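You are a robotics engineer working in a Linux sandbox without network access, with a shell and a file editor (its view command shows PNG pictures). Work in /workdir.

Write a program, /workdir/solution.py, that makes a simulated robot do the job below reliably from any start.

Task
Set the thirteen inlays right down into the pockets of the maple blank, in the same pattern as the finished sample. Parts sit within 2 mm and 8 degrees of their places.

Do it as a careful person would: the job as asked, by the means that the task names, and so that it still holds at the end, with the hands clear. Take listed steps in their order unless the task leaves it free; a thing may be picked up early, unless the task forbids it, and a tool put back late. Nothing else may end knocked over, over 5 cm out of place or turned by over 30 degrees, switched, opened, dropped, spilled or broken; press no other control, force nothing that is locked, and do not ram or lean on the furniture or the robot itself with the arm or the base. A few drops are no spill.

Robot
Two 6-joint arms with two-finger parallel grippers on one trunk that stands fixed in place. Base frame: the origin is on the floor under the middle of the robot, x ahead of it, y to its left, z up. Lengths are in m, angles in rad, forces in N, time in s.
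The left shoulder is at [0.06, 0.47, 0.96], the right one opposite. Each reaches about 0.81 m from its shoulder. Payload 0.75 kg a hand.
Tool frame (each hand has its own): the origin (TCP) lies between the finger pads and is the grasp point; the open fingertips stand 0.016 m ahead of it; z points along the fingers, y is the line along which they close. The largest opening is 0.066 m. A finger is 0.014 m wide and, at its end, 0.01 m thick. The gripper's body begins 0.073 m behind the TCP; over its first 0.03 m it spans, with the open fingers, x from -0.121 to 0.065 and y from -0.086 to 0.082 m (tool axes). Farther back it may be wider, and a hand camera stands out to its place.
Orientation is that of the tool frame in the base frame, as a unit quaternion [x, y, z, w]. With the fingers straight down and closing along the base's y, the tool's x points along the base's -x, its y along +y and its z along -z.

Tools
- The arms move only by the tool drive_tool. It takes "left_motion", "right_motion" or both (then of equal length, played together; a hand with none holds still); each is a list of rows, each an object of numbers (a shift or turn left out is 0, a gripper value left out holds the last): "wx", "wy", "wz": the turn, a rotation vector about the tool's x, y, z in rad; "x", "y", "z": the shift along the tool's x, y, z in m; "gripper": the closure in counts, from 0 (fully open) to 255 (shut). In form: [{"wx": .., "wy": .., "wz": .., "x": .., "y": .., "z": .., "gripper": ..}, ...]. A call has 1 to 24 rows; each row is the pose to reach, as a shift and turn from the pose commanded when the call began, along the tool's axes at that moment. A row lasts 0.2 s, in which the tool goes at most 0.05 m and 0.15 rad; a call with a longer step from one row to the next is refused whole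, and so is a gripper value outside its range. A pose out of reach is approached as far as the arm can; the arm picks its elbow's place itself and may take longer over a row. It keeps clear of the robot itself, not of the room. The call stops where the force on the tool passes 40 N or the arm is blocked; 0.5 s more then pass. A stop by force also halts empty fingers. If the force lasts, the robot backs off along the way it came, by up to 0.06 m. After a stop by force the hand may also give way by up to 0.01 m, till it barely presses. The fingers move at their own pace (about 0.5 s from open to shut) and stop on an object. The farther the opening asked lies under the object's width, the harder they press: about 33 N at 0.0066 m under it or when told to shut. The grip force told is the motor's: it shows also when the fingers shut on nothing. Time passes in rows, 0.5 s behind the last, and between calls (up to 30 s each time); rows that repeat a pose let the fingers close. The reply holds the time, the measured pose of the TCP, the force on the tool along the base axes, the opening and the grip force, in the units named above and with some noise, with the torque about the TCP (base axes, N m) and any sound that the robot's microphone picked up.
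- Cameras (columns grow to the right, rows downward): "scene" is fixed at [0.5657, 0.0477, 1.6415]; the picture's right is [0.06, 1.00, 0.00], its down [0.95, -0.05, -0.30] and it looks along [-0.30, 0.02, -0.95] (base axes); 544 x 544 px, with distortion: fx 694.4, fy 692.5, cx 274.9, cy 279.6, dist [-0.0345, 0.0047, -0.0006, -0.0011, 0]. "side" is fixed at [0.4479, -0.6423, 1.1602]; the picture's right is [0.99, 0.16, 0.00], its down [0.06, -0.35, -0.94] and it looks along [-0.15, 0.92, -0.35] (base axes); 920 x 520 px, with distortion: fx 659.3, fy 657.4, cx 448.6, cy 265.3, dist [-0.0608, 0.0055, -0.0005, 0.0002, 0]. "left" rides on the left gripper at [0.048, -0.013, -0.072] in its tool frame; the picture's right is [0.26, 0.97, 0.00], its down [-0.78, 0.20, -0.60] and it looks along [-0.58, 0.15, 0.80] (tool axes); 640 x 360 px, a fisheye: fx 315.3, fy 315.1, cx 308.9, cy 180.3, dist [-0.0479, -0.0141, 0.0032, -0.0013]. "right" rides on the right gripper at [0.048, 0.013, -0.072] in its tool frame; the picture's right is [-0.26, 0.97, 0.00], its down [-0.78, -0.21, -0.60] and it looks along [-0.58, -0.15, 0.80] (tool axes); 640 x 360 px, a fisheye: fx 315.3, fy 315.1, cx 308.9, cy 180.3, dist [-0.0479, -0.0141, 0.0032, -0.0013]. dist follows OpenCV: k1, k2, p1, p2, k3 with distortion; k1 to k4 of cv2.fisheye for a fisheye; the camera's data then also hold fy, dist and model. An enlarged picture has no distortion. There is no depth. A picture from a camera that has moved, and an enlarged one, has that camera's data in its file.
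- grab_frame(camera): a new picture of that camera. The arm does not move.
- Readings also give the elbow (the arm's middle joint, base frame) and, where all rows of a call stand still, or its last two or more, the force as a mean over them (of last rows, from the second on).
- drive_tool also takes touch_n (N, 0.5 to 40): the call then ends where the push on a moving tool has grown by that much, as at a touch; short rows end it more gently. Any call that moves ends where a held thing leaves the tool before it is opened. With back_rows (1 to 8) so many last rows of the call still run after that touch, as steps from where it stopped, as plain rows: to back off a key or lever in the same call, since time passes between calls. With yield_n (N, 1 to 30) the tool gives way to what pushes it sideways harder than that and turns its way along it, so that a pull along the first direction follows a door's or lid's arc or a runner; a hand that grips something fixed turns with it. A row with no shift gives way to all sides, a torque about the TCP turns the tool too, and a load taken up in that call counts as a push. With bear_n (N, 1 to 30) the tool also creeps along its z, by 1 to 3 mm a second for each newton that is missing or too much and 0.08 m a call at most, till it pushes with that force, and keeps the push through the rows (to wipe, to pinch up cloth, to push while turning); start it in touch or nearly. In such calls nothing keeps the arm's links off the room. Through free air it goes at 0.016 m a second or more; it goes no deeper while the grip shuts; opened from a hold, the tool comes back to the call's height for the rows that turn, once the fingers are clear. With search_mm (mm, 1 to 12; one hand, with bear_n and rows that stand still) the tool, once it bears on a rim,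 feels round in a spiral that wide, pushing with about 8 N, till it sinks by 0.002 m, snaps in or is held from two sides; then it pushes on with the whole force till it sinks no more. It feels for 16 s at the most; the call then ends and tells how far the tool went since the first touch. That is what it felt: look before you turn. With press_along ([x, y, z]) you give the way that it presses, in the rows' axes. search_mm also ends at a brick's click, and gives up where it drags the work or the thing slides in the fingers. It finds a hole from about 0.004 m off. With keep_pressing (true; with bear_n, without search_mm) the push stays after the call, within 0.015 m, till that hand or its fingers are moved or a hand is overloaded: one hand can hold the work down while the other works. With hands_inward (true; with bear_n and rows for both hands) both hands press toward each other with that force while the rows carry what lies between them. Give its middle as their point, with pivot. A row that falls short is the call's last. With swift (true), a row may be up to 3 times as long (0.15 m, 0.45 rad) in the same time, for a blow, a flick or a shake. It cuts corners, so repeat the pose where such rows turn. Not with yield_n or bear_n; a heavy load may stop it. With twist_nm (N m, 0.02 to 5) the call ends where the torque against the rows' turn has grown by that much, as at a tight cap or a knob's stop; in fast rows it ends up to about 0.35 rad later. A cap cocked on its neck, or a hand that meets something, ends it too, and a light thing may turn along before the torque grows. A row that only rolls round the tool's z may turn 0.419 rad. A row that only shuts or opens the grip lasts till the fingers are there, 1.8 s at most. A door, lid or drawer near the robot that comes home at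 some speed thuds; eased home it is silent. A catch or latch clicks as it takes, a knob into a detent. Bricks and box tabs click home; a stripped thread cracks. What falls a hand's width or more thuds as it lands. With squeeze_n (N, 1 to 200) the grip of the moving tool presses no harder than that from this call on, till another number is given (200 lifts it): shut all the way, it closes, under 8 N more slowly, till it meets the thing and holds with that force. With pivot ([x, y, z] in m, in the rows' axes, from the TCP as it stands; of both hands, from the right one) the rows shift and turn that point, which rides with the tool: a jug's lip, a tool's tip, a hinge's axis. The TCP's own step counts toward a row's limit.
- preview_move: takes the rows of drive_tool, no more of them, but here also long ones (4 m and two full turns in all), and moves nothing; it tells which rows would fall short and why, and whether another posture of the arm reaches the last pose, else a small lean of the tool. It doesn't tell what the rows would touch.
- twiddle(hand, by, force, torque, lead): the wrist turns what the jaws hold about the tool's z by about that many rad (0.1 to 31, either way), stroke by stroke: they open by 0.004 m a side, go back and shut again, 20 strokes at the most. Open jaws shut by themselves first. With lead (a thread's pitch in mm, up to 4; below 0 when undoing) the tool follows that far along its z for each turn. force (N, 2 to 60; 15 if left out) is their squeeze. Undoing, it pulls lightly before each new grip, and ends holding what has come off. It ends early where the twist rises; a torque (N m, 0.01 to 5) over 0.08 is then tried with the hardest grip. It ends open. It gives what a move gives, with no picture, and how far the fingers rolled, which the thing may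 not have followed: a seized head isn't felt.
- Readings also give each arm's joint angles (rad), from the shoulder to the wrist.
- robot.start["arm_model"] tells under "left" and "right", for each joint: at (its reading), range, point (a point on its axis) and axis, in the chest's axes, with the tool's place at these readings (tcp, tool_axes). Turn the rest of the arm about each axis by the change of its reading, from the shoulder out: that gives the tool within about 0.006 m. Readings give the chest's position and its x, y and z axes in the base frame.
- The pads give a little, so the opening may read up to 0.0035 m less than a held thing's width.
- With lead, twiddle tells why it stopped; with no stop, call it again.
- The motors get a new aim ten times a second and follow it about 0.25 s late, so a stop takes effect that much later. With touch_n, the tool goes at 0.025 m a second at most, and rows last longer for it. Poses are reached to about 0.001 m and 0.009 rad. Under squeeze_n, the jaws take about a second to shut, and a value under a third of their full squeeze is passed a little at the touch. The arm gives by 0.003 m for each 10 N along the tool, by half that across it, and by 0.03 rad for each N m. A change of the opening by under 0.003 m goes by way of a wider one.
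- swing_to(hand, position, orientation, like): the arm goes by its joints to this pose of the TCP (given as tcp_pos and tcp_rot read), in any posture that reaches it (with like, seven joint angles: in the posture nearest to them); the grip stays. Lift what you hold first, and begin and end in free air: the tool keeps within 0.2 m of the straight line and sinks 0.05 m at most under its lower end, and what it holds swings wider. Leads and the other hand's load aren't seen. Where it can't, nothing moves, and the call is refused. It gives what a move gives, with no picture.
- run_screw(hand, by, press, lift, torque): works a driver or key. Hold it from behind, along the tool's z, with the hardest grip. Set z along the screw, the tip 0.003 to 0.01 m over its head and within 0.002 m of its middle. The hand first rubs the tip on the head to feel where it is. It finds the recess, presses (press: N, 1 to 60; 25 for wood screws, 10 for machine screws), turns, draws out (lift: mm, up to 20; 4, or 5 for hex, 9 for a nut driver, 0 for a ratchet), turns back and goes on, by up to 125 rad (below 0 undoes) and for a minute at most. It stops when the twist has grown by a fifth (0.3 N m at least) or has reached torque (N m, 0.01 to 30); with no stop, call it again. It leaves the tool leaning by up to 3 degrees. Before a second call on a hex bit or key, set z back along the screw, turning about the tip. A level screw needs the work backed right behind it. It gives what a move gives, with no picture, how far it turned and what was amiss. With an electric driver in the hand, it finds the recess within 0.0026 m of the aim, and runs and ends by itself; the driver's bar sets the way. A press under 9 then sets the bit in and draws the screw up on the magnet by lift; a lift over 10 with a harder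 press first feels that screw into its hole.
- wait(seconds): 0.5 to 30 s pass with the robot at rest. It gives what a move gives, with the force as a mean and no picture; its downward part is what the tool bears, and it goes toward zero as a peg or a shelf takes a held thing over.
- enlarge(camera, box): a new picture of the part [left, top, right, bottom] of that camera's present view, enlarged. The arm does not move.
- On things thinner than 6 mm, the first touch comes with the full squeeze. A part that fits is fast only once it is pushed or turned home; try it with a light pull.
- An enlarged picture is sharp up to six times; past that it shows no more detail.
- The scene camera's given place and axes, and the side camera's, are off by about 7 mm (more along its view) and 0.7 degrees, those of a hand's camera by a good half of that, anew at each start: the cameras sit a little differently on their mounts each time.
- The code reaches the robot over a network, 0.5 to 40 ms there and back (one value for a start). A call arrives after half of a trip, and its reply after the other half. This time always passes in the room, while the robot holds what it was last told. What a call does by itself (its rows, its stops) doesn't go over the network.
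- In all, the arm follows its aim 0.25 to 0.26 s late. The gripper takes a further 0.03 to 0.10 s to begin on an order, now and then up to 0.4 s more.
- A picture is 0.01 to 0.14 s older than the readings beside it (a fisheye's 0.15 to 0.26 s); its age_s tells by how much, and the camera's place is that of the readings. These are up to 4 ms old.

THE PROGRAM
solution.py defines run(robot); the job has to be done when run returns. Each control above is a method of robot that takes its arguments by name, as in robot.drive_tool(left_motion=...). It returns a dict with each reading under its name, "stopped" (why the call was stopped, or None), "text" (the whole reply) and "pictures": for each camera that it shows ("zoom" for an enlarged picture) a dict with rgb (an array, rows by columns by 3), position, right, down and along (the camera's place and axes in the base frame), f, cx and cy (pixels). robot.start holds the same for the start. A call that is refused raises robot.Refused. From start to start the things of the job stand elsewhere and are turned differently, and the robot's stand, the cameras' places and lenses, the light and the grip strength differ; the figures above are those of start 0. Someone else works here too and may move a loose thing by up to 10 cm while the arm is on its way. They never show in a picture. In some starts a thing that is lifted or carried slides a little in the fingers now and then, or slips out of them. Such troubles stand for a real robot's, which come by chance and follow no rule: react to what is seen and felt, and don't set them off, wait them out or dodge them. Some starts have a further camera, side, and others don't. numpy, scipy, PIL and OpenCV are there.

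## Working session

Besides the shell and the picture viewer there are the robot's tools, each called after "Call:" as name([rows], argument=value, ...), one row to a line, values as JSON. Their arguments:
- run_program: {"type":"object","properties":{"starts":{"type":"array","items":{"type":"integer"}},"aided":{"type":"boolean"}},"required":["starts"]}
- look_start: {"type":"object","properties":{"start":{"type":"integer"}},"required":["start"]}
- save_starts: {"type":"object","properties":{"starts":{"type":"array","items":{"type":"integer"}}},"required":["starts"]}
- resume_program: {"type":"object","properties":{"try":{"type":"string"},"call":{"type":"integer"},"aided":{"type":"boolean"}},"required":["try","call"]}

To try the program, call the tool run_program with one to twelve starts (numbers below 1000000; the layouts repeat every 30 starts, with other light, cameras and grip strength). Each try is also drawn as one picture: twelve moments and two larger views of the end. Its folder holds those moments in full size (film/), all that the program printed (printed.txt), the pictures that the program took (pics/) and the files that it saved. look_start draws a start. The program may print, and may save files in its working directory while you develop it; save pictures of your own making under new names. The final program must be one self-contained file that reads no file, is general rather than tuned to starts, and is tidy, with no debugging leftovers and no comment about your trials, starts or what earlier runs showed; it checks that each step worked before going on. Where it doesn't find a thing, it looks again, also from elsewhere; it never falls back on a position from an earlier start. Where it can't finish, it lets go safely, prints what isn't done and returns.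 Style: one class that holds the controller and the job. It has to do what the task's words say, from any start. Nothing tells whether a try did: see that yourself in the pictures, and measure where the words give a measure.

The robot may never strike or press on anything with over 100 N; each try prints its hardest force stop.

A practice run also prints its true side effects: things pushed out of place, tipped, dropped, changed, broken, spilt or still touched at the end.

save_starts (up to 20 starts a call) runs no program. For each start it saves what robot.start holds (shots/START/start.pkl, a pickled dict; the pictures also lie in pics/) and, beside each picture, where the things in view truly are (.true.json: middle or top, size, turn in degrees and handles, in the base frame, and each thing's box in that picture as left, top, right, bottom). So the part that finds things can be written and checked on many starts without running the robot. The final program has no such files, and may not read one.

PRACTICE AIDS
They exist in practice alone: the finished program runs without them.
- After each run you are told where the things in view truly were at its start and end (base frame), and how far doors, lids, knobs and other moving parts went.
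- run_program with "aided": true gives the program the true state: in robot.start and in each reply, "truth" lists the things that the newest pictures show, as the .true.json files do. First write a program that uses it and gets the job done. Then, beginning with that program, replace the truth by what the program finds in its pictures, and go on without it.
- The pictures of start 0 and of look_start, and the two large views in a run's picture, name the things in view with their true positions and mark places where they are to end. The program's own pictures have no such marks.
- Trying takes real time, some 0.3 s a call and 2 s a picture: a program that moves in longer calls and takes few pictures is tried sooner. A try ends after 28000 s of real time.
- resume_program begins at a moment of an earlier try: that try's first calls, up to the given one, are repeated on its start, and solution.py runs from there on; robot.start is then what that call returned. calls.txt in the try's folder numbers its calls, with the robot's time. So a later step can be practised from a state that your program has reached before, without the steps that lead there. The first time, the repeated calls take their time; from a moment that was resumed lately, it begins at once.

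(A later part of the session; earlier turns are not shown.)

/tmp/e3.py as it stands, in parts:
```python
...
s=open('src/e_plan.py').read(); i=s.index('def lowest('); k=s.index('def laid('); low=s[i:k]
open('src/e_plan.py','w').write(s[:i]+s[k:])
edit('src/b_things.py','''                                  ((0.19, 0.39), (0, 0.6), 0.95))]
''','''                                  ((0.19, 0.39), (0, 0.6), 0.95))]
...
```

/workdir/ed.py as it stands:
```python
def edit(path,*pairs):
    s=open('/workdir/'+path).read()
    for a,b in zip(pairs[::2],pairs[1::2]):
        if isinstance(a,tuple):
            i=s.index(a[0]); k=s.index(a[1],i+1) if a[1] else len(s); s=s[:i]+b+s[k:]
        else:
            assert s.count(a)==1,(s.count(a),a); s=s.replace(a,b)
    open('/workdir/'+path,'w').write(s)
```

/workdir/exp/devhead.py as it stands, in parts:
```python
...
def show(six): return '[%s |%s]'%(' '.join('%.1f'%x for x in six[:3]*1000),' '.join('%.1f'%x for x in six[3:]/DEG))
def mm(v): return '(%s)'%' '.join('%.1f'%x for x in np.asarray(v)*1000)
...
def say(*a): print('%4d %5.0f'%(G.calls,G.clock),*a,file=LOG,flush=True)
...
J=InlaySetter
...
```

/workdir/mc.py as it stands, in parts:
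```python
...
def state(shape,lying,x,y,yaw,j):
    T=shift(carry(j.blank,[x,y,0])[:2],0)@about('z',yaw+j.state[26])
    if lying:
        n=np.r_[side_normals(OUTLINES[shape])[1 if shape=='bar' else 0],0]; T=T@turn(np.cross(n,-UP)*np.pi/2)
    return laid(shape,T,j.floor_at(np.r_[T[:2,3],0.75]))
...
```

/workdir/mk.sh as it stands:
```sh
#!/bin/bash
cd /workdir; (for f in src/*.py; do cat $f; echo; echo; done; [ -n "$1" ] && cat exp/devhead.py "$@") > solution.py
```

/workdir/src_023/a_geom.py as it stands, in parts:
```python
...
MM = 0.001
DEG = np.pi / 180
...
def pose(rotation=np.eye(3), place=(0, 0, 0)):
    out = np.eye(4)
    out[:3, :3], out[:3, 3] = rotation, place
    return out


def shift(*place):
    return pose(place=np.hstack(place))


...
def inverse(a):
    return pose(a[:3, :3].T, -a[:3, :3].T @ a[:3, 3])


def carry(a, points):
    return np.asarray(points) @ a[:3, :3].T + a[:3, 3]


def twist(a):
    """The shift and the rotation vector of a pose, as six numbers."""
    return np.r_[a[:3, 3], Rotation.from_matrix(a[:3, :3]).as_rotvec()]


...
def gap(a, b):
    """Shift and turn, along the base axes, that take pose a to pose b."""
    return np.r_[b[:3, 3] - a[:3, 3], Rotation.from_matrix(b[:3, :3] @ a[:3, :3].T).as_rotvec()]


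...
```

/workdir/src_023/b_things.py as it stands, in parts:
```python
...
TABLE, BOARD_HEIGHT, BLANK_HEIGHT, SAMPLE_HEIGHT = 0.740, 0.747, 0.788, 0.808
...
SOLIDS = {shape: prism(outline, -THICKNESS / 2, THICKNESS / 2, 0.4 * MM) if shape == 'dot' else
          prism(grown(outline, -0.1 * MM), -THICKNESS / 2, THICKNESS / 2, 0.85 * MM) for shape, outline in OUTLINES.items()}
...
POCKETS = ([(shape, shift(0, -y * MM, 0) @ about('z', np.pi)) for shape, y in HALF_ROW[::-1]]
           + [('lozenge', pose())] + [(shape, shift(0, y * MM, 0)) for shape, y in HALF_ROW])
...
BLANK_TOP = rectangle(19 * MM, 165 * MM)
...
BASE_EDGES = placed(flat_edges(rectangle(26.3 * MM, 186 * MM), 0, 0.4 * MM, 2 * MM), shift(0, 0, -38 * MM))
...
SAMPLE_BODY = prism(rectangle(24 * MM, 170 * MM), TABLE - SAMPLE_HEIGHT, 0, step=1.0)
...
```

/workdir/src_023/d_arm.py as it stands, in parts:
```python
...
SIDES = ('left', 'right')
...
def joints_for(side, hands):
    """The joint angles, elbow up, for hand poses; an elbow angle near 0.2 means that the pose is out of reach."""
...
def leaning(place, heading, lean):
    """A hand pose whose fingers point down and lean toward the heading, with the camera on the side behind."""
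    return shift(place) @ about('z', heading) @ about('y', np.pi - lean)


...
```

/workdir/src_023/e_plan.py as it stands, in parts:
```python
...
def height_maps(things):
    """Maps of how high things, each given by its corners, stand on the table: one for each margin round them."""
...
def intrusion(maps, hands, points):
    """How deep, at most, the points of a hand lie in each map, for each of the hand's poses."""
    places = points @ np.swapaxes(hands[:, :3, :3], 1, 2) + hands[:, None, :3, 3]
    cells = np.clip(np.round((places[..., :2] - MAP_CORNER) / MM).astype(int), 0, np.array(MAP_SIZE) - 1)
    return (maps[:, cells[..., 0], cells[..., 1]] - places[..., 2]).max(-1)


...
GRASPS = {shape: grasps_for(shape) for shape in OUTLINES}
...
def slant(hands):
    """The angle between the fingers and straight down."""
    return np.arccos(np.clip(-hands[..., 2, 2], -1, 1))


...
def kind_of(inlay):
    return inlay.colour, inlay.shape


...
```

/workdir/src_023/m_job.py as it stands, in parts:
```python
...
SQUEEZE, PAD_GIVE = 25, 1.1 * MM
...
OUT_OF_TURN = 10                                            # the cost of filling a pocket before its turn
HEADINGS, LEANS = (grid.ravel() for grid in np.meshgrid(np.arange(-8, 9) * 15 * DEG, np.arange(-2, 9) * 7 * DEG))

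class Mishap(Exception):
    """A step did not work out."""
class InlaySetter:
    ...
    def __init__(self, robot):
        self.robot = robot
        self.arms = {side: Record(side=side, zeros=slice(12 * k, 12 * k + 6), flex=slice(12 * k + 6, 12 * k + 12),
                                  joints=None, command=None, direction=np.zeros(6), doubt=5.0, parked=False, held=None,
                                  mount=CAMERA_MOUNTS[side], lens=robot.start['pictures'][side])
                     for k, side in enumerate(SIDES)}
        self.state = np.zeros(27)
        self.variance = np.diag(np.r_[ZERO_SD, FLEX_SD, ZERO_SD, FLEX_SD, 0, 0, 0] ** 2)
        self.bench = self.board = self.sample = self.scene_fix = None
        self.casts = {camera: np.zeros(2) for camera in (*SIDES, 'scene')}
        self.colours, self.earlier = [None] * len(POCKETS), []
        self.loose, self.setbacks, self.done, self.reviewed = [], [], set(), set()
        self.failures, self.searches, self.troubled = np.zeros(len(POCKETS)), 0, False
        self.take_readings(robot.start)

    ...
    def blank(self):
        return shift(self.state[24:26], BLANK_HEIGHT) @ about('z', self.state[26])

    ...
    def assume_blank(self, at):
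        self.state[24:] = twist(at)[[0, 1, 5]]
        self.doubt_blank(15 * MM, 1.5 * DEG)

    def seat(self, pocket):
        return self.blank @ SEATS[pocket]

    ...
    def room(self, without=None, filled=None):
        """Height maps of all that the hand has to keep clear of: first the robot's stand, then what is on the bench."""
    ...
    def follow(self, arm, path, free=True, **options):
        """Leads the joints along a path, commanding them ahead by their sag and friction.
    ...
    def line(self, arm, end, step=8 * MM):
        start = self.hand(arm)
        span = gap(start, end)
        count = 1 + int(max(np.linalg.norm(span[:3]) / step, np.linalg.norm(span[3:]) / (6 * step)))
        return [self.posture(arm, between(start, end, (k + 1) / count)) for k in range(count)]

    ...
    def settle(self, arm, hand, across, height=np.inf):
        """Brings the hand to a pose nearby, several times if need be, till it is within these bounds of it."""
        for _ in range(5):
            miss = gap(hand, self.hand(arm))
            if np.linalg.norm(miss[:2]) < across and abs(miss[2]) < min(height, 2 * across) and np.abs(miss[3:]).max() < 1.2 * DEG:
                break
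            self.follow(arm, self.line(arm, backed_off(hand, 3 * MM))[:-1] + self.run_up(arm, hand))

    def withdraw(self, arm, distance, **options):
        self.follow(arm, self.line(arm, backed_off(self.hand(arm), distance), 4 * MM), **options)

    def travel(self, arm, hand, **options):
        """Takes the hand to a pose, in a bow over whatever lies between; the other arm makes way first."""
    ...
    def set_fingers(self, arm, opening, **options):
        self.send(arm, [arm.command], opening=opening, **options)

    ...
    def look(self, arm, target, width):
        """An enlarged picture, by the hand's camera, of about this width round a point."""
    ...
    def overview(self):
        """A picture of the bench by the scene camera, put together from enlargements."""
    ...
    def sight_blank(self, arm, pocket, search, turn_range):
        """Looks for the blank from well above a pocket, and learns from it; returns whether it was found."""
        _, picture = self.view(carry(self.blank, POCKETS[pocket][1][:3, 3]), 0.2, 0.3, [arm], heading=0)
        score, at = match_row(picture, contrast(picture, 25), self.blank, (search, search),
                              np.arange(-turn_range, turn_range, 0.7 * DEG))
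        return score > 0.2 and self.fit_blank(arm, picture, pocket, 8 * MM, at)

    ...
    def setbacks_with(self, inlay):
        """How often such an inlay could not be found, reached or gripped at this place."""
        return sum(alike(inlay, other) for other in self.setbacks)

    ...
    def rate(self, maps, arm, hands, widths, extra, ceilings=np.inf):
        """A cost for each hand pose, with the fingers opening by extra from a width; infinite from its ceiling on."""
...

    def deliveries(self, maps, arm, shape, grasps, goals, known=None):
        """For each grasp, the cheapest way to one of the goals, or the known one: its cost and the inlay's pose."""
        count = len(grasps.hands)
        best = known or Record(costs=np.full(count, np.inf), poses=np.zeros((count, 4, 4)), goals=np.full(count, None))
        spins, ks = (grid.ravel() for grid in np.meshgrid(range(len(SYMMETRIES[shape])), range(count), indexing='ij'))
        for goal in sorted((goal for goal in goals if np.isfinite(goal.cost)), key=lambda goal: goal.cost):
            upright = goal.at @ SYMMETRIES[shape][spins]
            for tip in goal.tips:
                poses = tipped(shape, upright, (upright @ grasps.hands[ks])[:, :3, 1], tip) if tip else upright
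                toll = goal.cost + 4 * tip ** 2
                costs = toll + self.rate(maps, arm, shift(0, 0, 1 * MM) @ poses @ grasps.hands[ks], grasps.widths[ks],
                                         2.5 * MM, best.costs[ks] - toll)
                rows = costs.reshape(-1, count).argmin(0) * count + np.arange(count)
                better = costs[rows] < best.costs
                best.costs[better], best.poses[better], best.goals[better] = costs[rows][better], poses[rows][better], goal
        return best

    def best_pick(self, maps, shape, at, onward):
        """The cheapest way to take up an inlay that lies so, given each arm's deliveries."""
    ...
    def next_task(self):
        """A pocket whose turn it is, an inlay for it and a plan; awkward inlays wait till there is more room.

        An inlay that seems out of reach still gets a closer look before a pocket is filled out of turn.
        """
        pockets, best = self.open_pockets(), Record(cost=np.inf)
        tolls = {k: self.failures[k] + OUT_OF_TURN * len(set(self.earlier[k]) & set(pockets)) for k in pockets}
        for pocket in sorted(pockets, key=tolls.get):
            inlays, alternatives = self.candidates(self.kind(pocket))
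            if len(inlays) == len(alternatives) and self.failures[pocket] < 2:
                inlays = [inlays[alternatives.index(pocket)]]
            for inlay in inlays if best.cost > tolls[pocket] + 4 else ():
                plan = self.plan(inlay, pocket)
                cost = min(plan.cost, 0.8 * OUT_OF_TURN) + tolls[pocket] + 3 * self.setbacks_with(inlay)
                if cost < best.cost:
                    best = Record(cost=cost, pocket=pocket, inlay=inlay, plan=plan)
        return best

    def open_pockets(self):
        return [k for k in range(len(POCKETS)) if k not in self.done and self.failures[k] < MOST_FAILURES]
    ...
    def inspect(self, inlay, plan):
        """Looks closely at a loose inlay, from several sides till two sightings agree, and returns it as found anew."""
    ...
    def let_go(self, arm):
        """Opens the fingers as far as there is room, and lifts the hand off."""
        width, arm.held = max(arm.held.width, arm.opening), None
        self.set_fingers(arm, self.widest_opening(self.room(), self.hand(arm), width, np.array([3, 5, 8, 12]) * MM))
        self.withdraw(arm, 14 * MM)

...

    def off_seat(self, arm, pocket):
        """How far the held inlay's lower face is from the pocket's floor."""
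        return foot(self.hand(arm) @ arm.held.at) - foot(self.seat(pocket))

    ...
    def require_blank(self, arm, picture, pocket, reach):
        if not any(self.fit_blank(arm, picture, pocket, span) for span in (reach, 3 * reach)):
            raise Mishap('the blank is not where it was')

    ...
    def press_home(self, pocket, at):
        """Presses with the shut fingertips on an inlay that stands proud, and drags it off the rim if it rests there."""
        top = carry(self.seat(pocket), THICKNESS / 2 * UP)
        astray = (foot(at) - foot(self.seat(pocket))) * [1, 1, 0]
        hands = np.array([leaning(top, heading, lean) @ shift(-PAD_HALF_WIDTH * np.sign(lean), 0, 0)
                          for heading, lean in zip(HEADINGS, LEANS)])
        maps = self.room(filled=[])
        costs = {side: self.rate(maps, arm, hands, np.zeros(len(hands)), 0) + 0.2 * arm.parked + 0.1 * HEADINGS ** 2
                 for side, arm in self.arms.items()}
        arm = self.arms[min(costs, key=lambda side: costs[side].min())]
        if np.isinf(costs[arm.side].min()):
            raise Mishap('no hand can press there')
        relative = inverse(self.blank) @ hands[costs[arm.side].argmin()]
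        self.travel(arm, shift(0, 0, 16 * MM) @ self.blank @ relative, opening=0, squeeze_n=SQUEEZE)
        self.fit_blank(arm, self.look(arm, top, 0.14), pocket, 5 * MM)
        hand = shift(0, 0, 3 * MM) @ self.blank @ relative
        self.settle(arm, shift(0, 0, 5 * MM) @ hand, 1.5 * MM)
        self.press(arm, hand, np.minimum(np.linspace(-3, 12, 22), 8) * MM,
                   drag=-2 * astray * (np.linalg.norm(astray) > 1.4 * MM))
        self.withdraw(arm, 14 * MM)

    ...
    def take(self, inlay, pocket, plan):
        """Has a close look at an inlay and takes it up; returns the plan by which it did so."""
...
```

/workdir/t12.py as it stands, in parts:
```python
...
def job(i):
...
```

View /tmp/m.png

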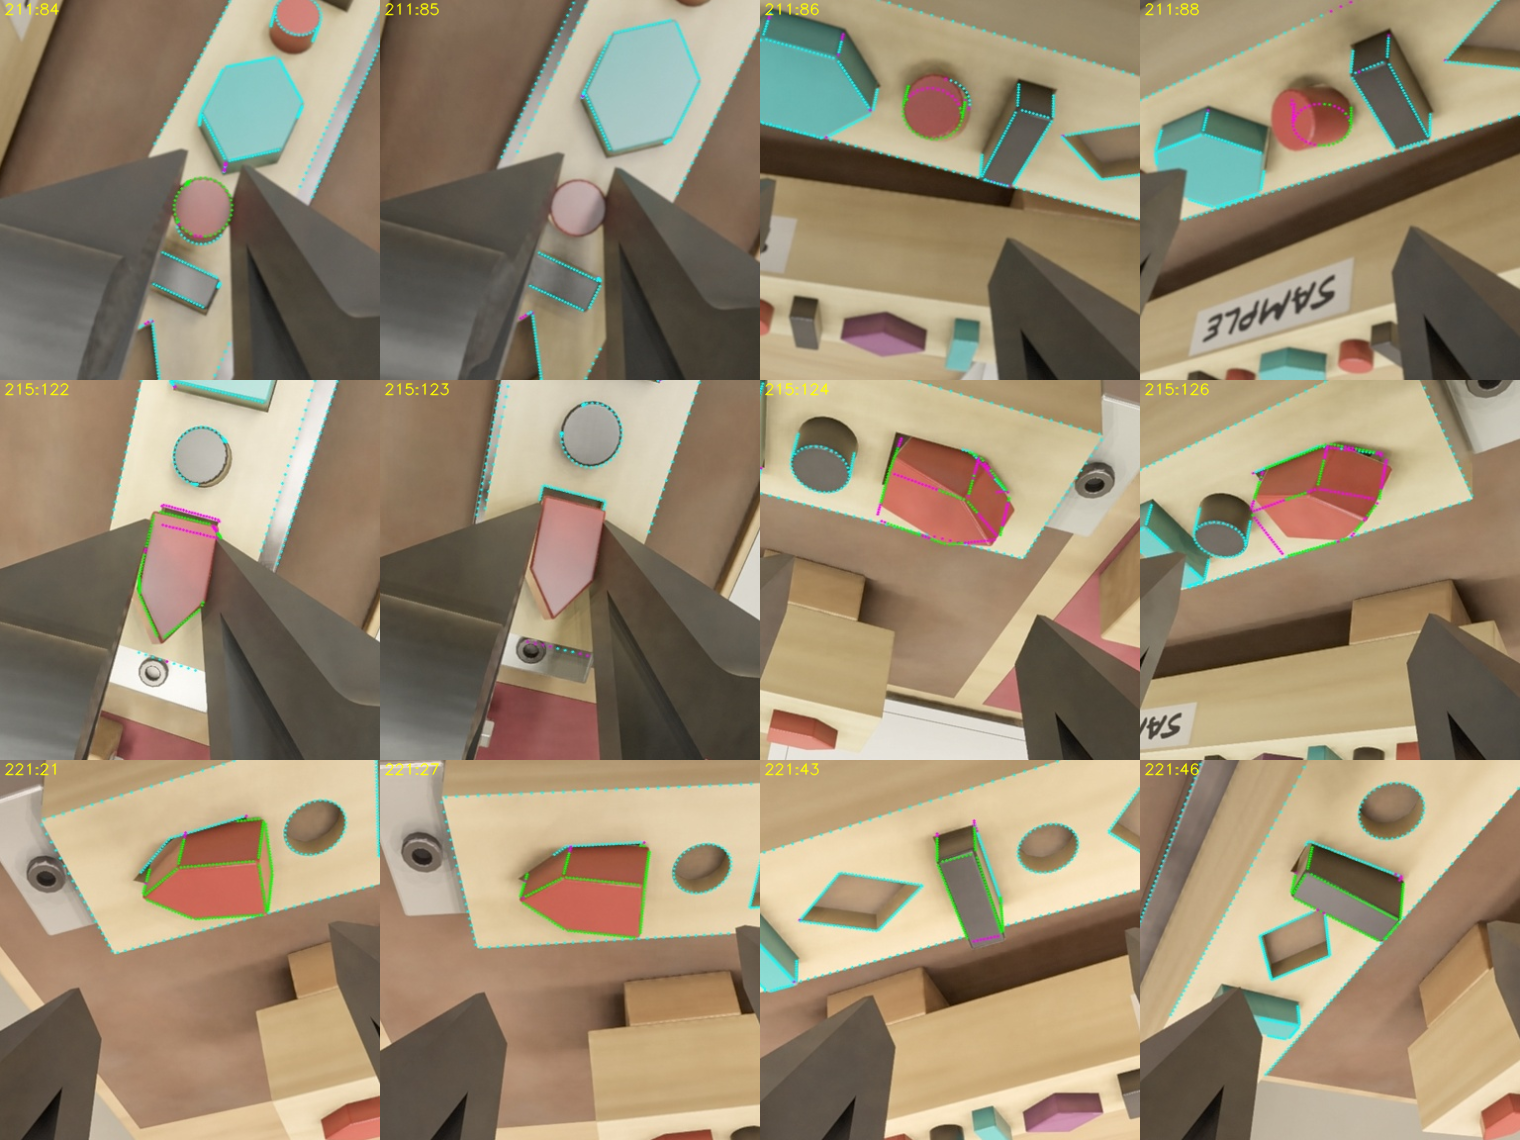

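```bash
cd /workdir; cat > mc2.py <<'EOF'
from mc import *
def one(a):
    i,shape,lying=a; j=job(i); j.loose=[]; j.done=set(range(13))-{7}; rng=np.random.default_rng(1); out=[]
    j.state[24]=0.603+0.05*round((j.state[24]-0.603)/0.05); j.bench=j.blank; j.sample=j.blank@shift(.11,0,.02)
    free={s:Record(costs=np.zeros(len(GRASPS[shape].costs)),goals=[None]*999,poses=np.zeros((999,4,4))) for s in SIDES}
    Ts=[state(shape,lying,rng.uniform(.04,.075),rng.uniform(-.15,.15),rng.uniform(0,2*np.pi),j) for _ in range(16)]
    x0=j.state[24]
    for pull in (0,20,40,70):
        j.state[24]=x0-pull*MM; maps=j.room()
        out.append('%2d'%sum(np.isinf(j.best_pick(maps,shape,T,free).cost) for T in Ts))
    return '%d %.3f %-8s %d  '%(i,x0,shape,lying)+'  '.join(out)
if __name__=='__main__':
    print('inf of 16 at pull 0 20 40 70')
    with Pool(2) as P: print('\n'.join(P.map(one,[(int(i),s,l) for i in sys.argv[1:] for s,l in (('dot',0),('dot',1),('bar',0),('bar',1),('diamond',0),('arrow',0),('lozenge',0))])))
EOF
time python3 mc2.py 22 8 0 4
```

```text
inf of 16 at pull 0 20 40 70
22 0.603 dot      0  15  13  12   8
22 0.603 dot      1  16  15  13  11
22 0.603 bar      0  16  15  13   8
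22 0.603 bar      1  16  16  14  15
22 0.603 diamond  0  15  14  12   8
22 0.603 arrow    0  16  15  13   9
22 0.603 lozenge  0  16  14  13   8
8 0.603 dot      0   9   8   8   6
8 0.603 dot      1  15  10  10   8
8 0.603 bar      0  16  12  11   8
8 0.603 bar      1  16  12  12  10
8 0.603 diamond  0  14  11  10   7
8 0.603 arrow    0  16  11  10   8
8 0.603 lozenge  0  14  10  10   6
0 0.553 dot      0   7   2   3   0
0 0.553 dot      1  14   4   3   2
0 0.553 bar      0  14   3   3   2
0 0.553 bar      1  15   7   5   5
0 0.553 diamond  0  13   3   5   2
0 0.553 arrow    0  14   6   4   3
0 0.553 lozenge  0  11   3   4   2
4 0.503 dot      0   0   0   0   0
4 0.503 dot      1   4   1   2   0
4 0.503 bar      0   6   2   1   1
4 0.503 bar      1  12   2   4   1
4 0.503 diamond  0   5   2   3   1
4 0.503 arrow    0  11   3   2   1
4 0.503 lozenge  0   7   0   3   0
real	0m34.577s
user	1m2.682s
sys	0m1.222s
```

```bash
cd /workdir; sed -n '/^def clearance/,/^def [a-z]*(/p' src/a_geom.py | head -20; grep -n "^def " src/a_geom.py | tr '\n' ' '; ls exp; cat exp/none.py
```

```text
def clearance(solid, at, points):
    """How far each point lies outside the solid (below zero: inside)."""
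    return (carry(inverse(at), points) @ solid.normals.T - solid.levels).max(-1)


def hidden(points, eye, bodies, margin=0.0):
24:def unit(v): 29:def pose(rotation=np.eye(3), place=(0, 0, 0)): 35:def shift(*place): 39:def turn(vector): 43:def about(axis, angle): 47:def inverse(a): 51:def carry(a, points): 55:def twist(a): 60:def untwist(six): 64:def gap(a, b): 69:def moved(a, six): 74:def scatter(shift_sd, turn_sd): 79:def spread(shift_sd, turn_sd): 86:def ring(radius, count=36): 91:def side_normals(outline): 96:def grown(outline, by): 103:def beads(a, b, step): 108:def frustum(low, high, radius=0.0, step=0.7 * MM): 127:def prism(outline, bottom, top, radius=0.0, step=0.7 * MM): 133:def rectangle(half_x, half_y): 137:def clearance(solid, at, points): 142:def hidden(points, eye, bodies, margin=0.0): 156:def visible_edges(solid, eye, creases=True): 172:def some(edges, keep): 176:def placed(edges, at): 181:def joined(parts): 185:def flat_edges(outline, brighter, blur, step=0.7 * MM): base.py
devhead.py
e1.py
e2.py
e3.py
e4.py
e5.py
e6.py
e7.py
e8.py
hook.py
ins.py
lim.py
model.py
none.py
tip.py
```

```bash
cd /workdir; PYTHONPATH=. python3 - <<'EOF'
from ed import edit
edit('src/m_job.py', """    def deliveries(self, maps""", """    def best_hand(self, maps, hands, tolls, width, extra):
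        \"\"\"The arm and the hand pose, of these, that cost the least.\"\"\"
        costs = {side: self.rate(maps, arm, hands, np.full(len(hands), width), extra) + tolls + 0.2 * arm.parked
                 for side, arm in self.arms.items()}
        side = min(costs, key=lambda side: costs[side].min())
        if np.isinf(costs[side].min()):
            raise Mishap('no hand gets at the blank there')
        return self.arms[side], hands[costs[side].argmin()]

    def deliveries(self, maps""",
("""        maps = self.room(filled=[])
        costs = {side: self.rate(maps, arm, hands, np.zeros(len(hands)), 0)""", """costs[arm.side].argmin()]
"""), """        arm, hand = self.best_hand(self.room(filled=[]), hands, 0.1 * HEADINGS ** 2, 0, 0)
        relative = inverse(self.blank) @ hand
""",
"""    def off_seat(self, arm, pocket):""", """    def slide_blank(self, near, across):
        \"\"\"Takes the blank by its sides, near a point if it can, and slides it across the bench by this much.\"\"\"
        width, along = np.ptp(BLANK_TOP[:, 0]), carry(inverse(self.blank), near)[1]
        grips = np.array([leaning([0, y, -8 * MM], heading, lean) for y in np.arange(-6, 7) * 26 * MM
                          for heading in (-np.pi / 2, np.pi / 2) for lean in np.arange(-6, 9) * 6 * DEG])
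        arm, hand = self.best_hand(self.room(), self.blank @ grips, 8 * np.abs(grips[:, 1, 3] - along / 2),
                                   width + 4 * MM, 12 * MM)
        relative = inverse(self.blank) @ hand
        pocket = np.argmin([abs(at[1, 3] - relative[1, 3]) for _, at in POCKETS])
        self.travel(arm, shift(0, 0, 24 * MM) @ hand, opening=width + 18 * MM)
        self.require_blank(arm, self.look(arm, hand[:3, 3], 0.14), pocket, 5 * MM)
        self.settle(arm, self.blank @ relative, 2 * MM)
        try:
            self.set_fingers(arm, 0, squeeze_n=SQUEEZE)
            start, way = self.hand(arm), self.blank[:3, 0]
            if abs(arm.opening + PAD_GIVE - width) > 3 * MM:
                raise Mishap('the fingers did not close on the blank as they should')
            self.follow(arm, self.line(arm, shift(way * (across + np.sign(across) * 3 * MM)) @ start, 3 * MM), free=False)
            slid = gap(start, self.hand(arm))[:3] @ way
            self.slid += slid
            self.assume_blank(shift(way * slid) @ self.blank)
        finally:
            self.set_fingers(arm, width + 18 * MM)
        self.withdraw(arm, 25 * MM)
        self.overview()
        if not self.sight_blank(arm, pocket, 0.03, 8 * DEG):
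            raise Mishap('the blank is not where it was slid to')

    def make_room(self, inlay, pocket, plan):
        \"\"\"Slides the blank a little if that frees an inlay which it hems in; returns whether it did.\"\"\"
        bystanders = [carry(other.pose, SOLIDS[other.shape].corners) for other in self.loose
                      if other.pose[2, 3] < BLANK_HEIGHT and (other is inlay or not self.setbacks_with(other))]
        maps = height_maps(bystanders + [carry(self.sample, SAMPLE_BODY.corners)])
        blank, options = self.blank, [(plan.cost - 1.5, 0.0)]
        for across in BLANK_SLIDES - self.slid:
            passed = np.array([blank @ shift(across * share, 0, -6 * MM) for share in (0.5, 1)])
            if abs(across) > 10 * MM and intrusion(maps, passed, BASE_EDGES.points)[1].max() <= 0:
                self.state[24:26] = passed[1, :2, 3]
                options.append((self.plan(inlay, pocket).cost + 30 * abs(across), across))
        self.state[24:26], across = blank[:2, 3], min(options, key=lambda option: option[0])[1]
        if across:
            self.slide_blank(inlay.pose[:3, 3], across)
        return bool(across)

    def off_seat(self, arm, pocket):""",
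"""            plan = self.plan(inlay, pocket)
            if np.isinf(plan.cost):
""", """            plan = self.plan(inlay, pocket)
            hemmed_in = plan.cost > AWKWARD and self.setbacks_with(inlay) and inlay.pose[2, 3] < BLANK_HEIGHT
            if hemmed_in and self.make_room(inlay, pocket, plan):
                inlay = self.inspect(inlay, self.plan(inlay, pocket))
                plan = self.plan(inlay, pocket)
            if np.isinf(plan.cost):
""",
"self.failures, self.searches, self.troubled = np.zeros(len(POCKETS)), 0, False", "self.failures, self.searches, self.slid, self.troubled = np.zeros(len(POCKETS)), 0, 0.0, False",
"""HEADINGS, LEANS =""", """AWKWARD = 5                                                 # a plan that costs more is not tried twice as it is
BLANK_SLIDES = np.array([-32, -18, 0, 15]) * MM             # how far the blank may be slid from its place, across
HEADINGS, LEANS =""")
EOF
grep -n "def press_home" -A16 src/m_job.py
cat > exp/behind.py <<'EOF'
# experiment: fill two pockets, let an inlay fall behind the blank, then go on
_slide=J.slide_blank
def slide_blank(s,near,across):
    b=s.blank; say('SLIDE',mm([across]),'from',twist(b)[[0,1,5]])
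    _slide(s,near,across); say('SLID',mm([s.slid]),show(gap(b,s.blank)))
J.slide_blank=slide_blank
_prep=J.prepare
def prepare(s):
    _prep(s)
    rng=np.random.default_rng(int(abs(s.robot.start['left_tcp_pos'][0])*1e5))
    k=int(rng.choice([1,2,3,4,5,7,8,9,11,6,0])); s.failures[:]=99; s.failures[k]=0; s.earlier=[[] for _ in POCKETS]
    kind=s.kind(k); inl=[x for x in s.loose if kind_of(x)==kind]; plans=[s.plan(x,k) for x in inl]; i=int(np.argmin([p.cost for p in plans]))
    for x in inl:
        if x is not inl[i]: s.setbacks+=[x]*9
    plan=s.take(inl[i],k,plans[i]); arm=plan.arm
    want=shift(rng.uniform(.036,.05),0,0.012)@s.seat(k)
    hands=np.array([leaning(want[:3,3],h,l) for h,l in zip(HEADINGS,LEANS)]); c=s.rate(s.room(),arm,hands,np.full(len(hands),arm.held.width),.01)+np.array([np.linalg.norm(gap(plan.hand,h)[3:]) for h in hands])
    s.travel(arm,hands[c.argmin()]); say('DROPPING',kind,k,mm(s.hand(arm)[:3,3]),c.min()); s.let_go(arm); s.troubled=True
J.prepare=prepare
_adv=J.advance
def advance(s): return G.calls<330 and _adv(s)
J.advance=advance
_leave=J.leave
def leave(s): s.colours=['']*13; d=set(s.done); s.done=set(range(13)); _leave(s); print('DONE',d,'slid %.0f'%(s.slid*1e3))
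J.leave=leave
EOF
./mk.sh exp/behind.py; python3 lint.py | grep -v 'unused local'
```

```text
960:    def press_home(self, pocket, at):
961-        """Presses with the shut fingertips on an inlay that stands proud, and drags it off the rim if it rests there."""
962-        top = carry(self.seat(pocket), THICKNESS / 2 * UP)
963-        astray = (foot(at) - foot(self.seat(pocket))) * [1, 1, 0]
964-        hands = np.array([leaning(top, heading, lean) @ shift(-PAD_HALF_WIDTH * np.sign(lean), 0, 0)
965-                          for heading, lean in zip(HEADINGS, LEANS)])
966-        arm, hand = self.best_hand(self.room(filled=[]), hands, 0.1 * HEADINGS ** 2, 0, 0)
967-        relative = inverse(self.blank) @ hand
968-costs[arm.side].argmin()]
969-        self.travel(arm, shift(0, 0, 16 * MM) @ self.blank @ relative, opening=0, squeeze_n=SQUEEZE)
970-        self.fit_blank(arm, self.look(arm, top, 0.14), pocket, 5 * MM)
971-        hand = shift(0, 0, 3 * MM) @ self.blank @ relative
972-        self.settle(arm, shift(0, 0, 5 * MM) @ hand, 1.5 * MM)
973-        self.press(arm, hand, np.minimum(np.linspace(-3, 12, 22), 8) * MM,
974-                   drag=-2 * astray * (np.linalg.norm(astray) > 1.4 * MM))
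975-        self.withdraw(arm, 14 * MM)
976-Traceback (most recent call last):
  File "/workdir/lint.py", line 2, in <module>
    src=open(sys.argv[1] if len(sys.argv)>1 else 'solution.py').read(); tree=ast.parse(src)
                                                                             ~~~~~~~~~^^^^^
    return compile(source, filename, mode, flags,
                   _feature_version=feature_version, optimize=optimize)
  File "<unknown>", line 1924
    costs[arm.side].argmin()]
                            ^
SyntaxError: unmatched ']'
```

```bash
cd /workdir; sed -i '/^costs\[arm.side\].argmin()\]$/d' src/m_job.py; ./mk.sh exp/behind.py; python3 lint.py | grep -v 'unused local' | cut -c1-200; cat > t40.py <<'EOF'
from mc import *
for i in (0,4,8,22):
  j=job(i); j.loose=[]; j.done=set(range(13))-{7}; j.state[24]=0.603+0.05*round((j.state[24]-0.603)/0.05); j.bench=j.blank; j.sample=j.blank@shift(.11,0,.02)
  for along in (-.14,-.05,0.0,.05,.14):
        grips = np.array([leaning([0, y, -8 * MM], heading, lean) for y in np.arange(-6, 7) * 26 * MM for heading in (-np.pi / 2, np.pi / 2) for lean in np.arange(-6, 9) * 6 * DEG])
        try: arm, hand = j.best_hand(j.room(), j.blank @ grips, 8 * np.abs(grips[:, 1, 3] - along / 2), .042, 12 * MM)
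        except Mishap as e: print(i,along,e); continue
        print(i,j.blank[:2,3],along,arm.side,(inverse(j.blank)@hand)[:3,3],'sl%.0f'%(slant(hand)/DEG),joints_for(arm.side,hand).round(2))
EOF
python3 t40.py
```

```text
unused globals ['FINGER_SECTIONS', 'PAD_THICKNESS', 'POCKET_PLAY', '_', 'attitudes', 'functools', 'grasps_for', 'hooks_for', 'os', 'run', 'taper']
unknown attrs set() unused {'run', '__init__'}
long lines [(210, 124), (457, 121), (535, 121), (562, 123), (953, 121), (1055, 121), (1120, 131), (1229, 121), (1231, 124), (1278, 122), (1352, 124), (1358, 122), (1540, 123), (1548, 128), (1552, 129)
0 [0.553 0.042] -0.14 right [ 0.    -0.104 -0.008] sl36 [0.51 1.05 0.88 0.66 1.   1.76]
0 [0.553 0.042] -0.05 left [ 0.     0.    -0.008] sl36 [-0.55  1.07  0.83 -0.64  0.98 -1.84]
0 [0.553 0.042] 0.0 left [ 0.     0.    -0.008] sl36 [-0.55  1.07  0.83 -0.64  0.98 -1.84]
0 [0.553 0.042] 0.05 left [ 0.     0.026 -0.008] sl30 [-0.54  1.03  0.87 -0.52  1.01 -1.9 ]
0 [0.553 0.042] 0.14 left [ 0.     0.078 -0.008] sl18 [-0.52  0.97  0.92 -0.3   1.1  -2.  ]
4 [0.503  0.0429] -0.14 right [ 0.    -0.078 -0.008] sl18 [ 0.7   1.01  0.84  0.27  1.09 -0.96]
4 [0.503  0.0429] -0.05 left [ 0.    -0.026 -0.008] sl24 [-0.69  1.03  0.84 -0.38  1.04 -2.09]
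4 [0.503  0.0429] 0.0 left [ 0.     0.    -0.008] sl18 [-0.68  1.    0.86 -0.28  1.1  -2.13]
4 [0.503  0.0429] 0.05 left [ 0.     0.026 -0.008] sl12 [-0.68  0.98  0.89 -0.18  1.15  0.98]
4 [0.503  0.0429] 0.14 left [ 0.     0.078 -0.008] sl0 [-0.67  0.95  0.93 -0.    1.27  0.92]
8 [ 0.603 -0.083] -0.14 right [ 0.    -0.078 -0.008] sl30 [0.36 1.05 0.83 0.54 1.12 1.74]
8 [ 0.603 -0.083] -0.05 right [-0.    -0.052 -0.008] sl36 [0.37 1.08 0.8  0.66 1.09 1.69]
8 [ 0.603 -0.083] 0.0 right [-0.    -0.052 -0.008] sl36 [0.37 1.08 0.8  0.66 1.09 1.69]
8 [ 0.603 -0.083] 0.05 right [-0.    -0.052 -0.008] sl36 [0.37 1.08 0.8  0.66 1.09 1.69]
8 [ 0.603 -0.083] 0.14 right [-0.    -0.052 -0.008] sl36 [0.37 1.08 0.8  0.66 1.09 1.69]
22 [0.603 0.034] -0.14 right [ 0.    -0.156 -0.008] sl42 [ 0.36  1.12  0.78  0.78  1.09 -1.54]
22 [0.603 0.034] -0.05 left [ 0.     0.13  -0.008] sl30 [-0.35  1.06  0.81 -0.54  1.14  1.42]
22 [0.603 0.034] 0.0 left [ 0.     0.13  -0.008] sl30 [-0.35  1.06  0.81 -0.54  1.14  1.42]
22 [0.603 0.034] 0.05 left [ 0.     0.13  -0.008] sl30 [-0.35  1.06  0.81 -0.54  1.14  1.42]
22 [0.603 0.034] 0.14 left [ 0.     0.13  -0.008] sl30 [-0.35  1.06  0.81 -0.54  1.14  1.42]
```

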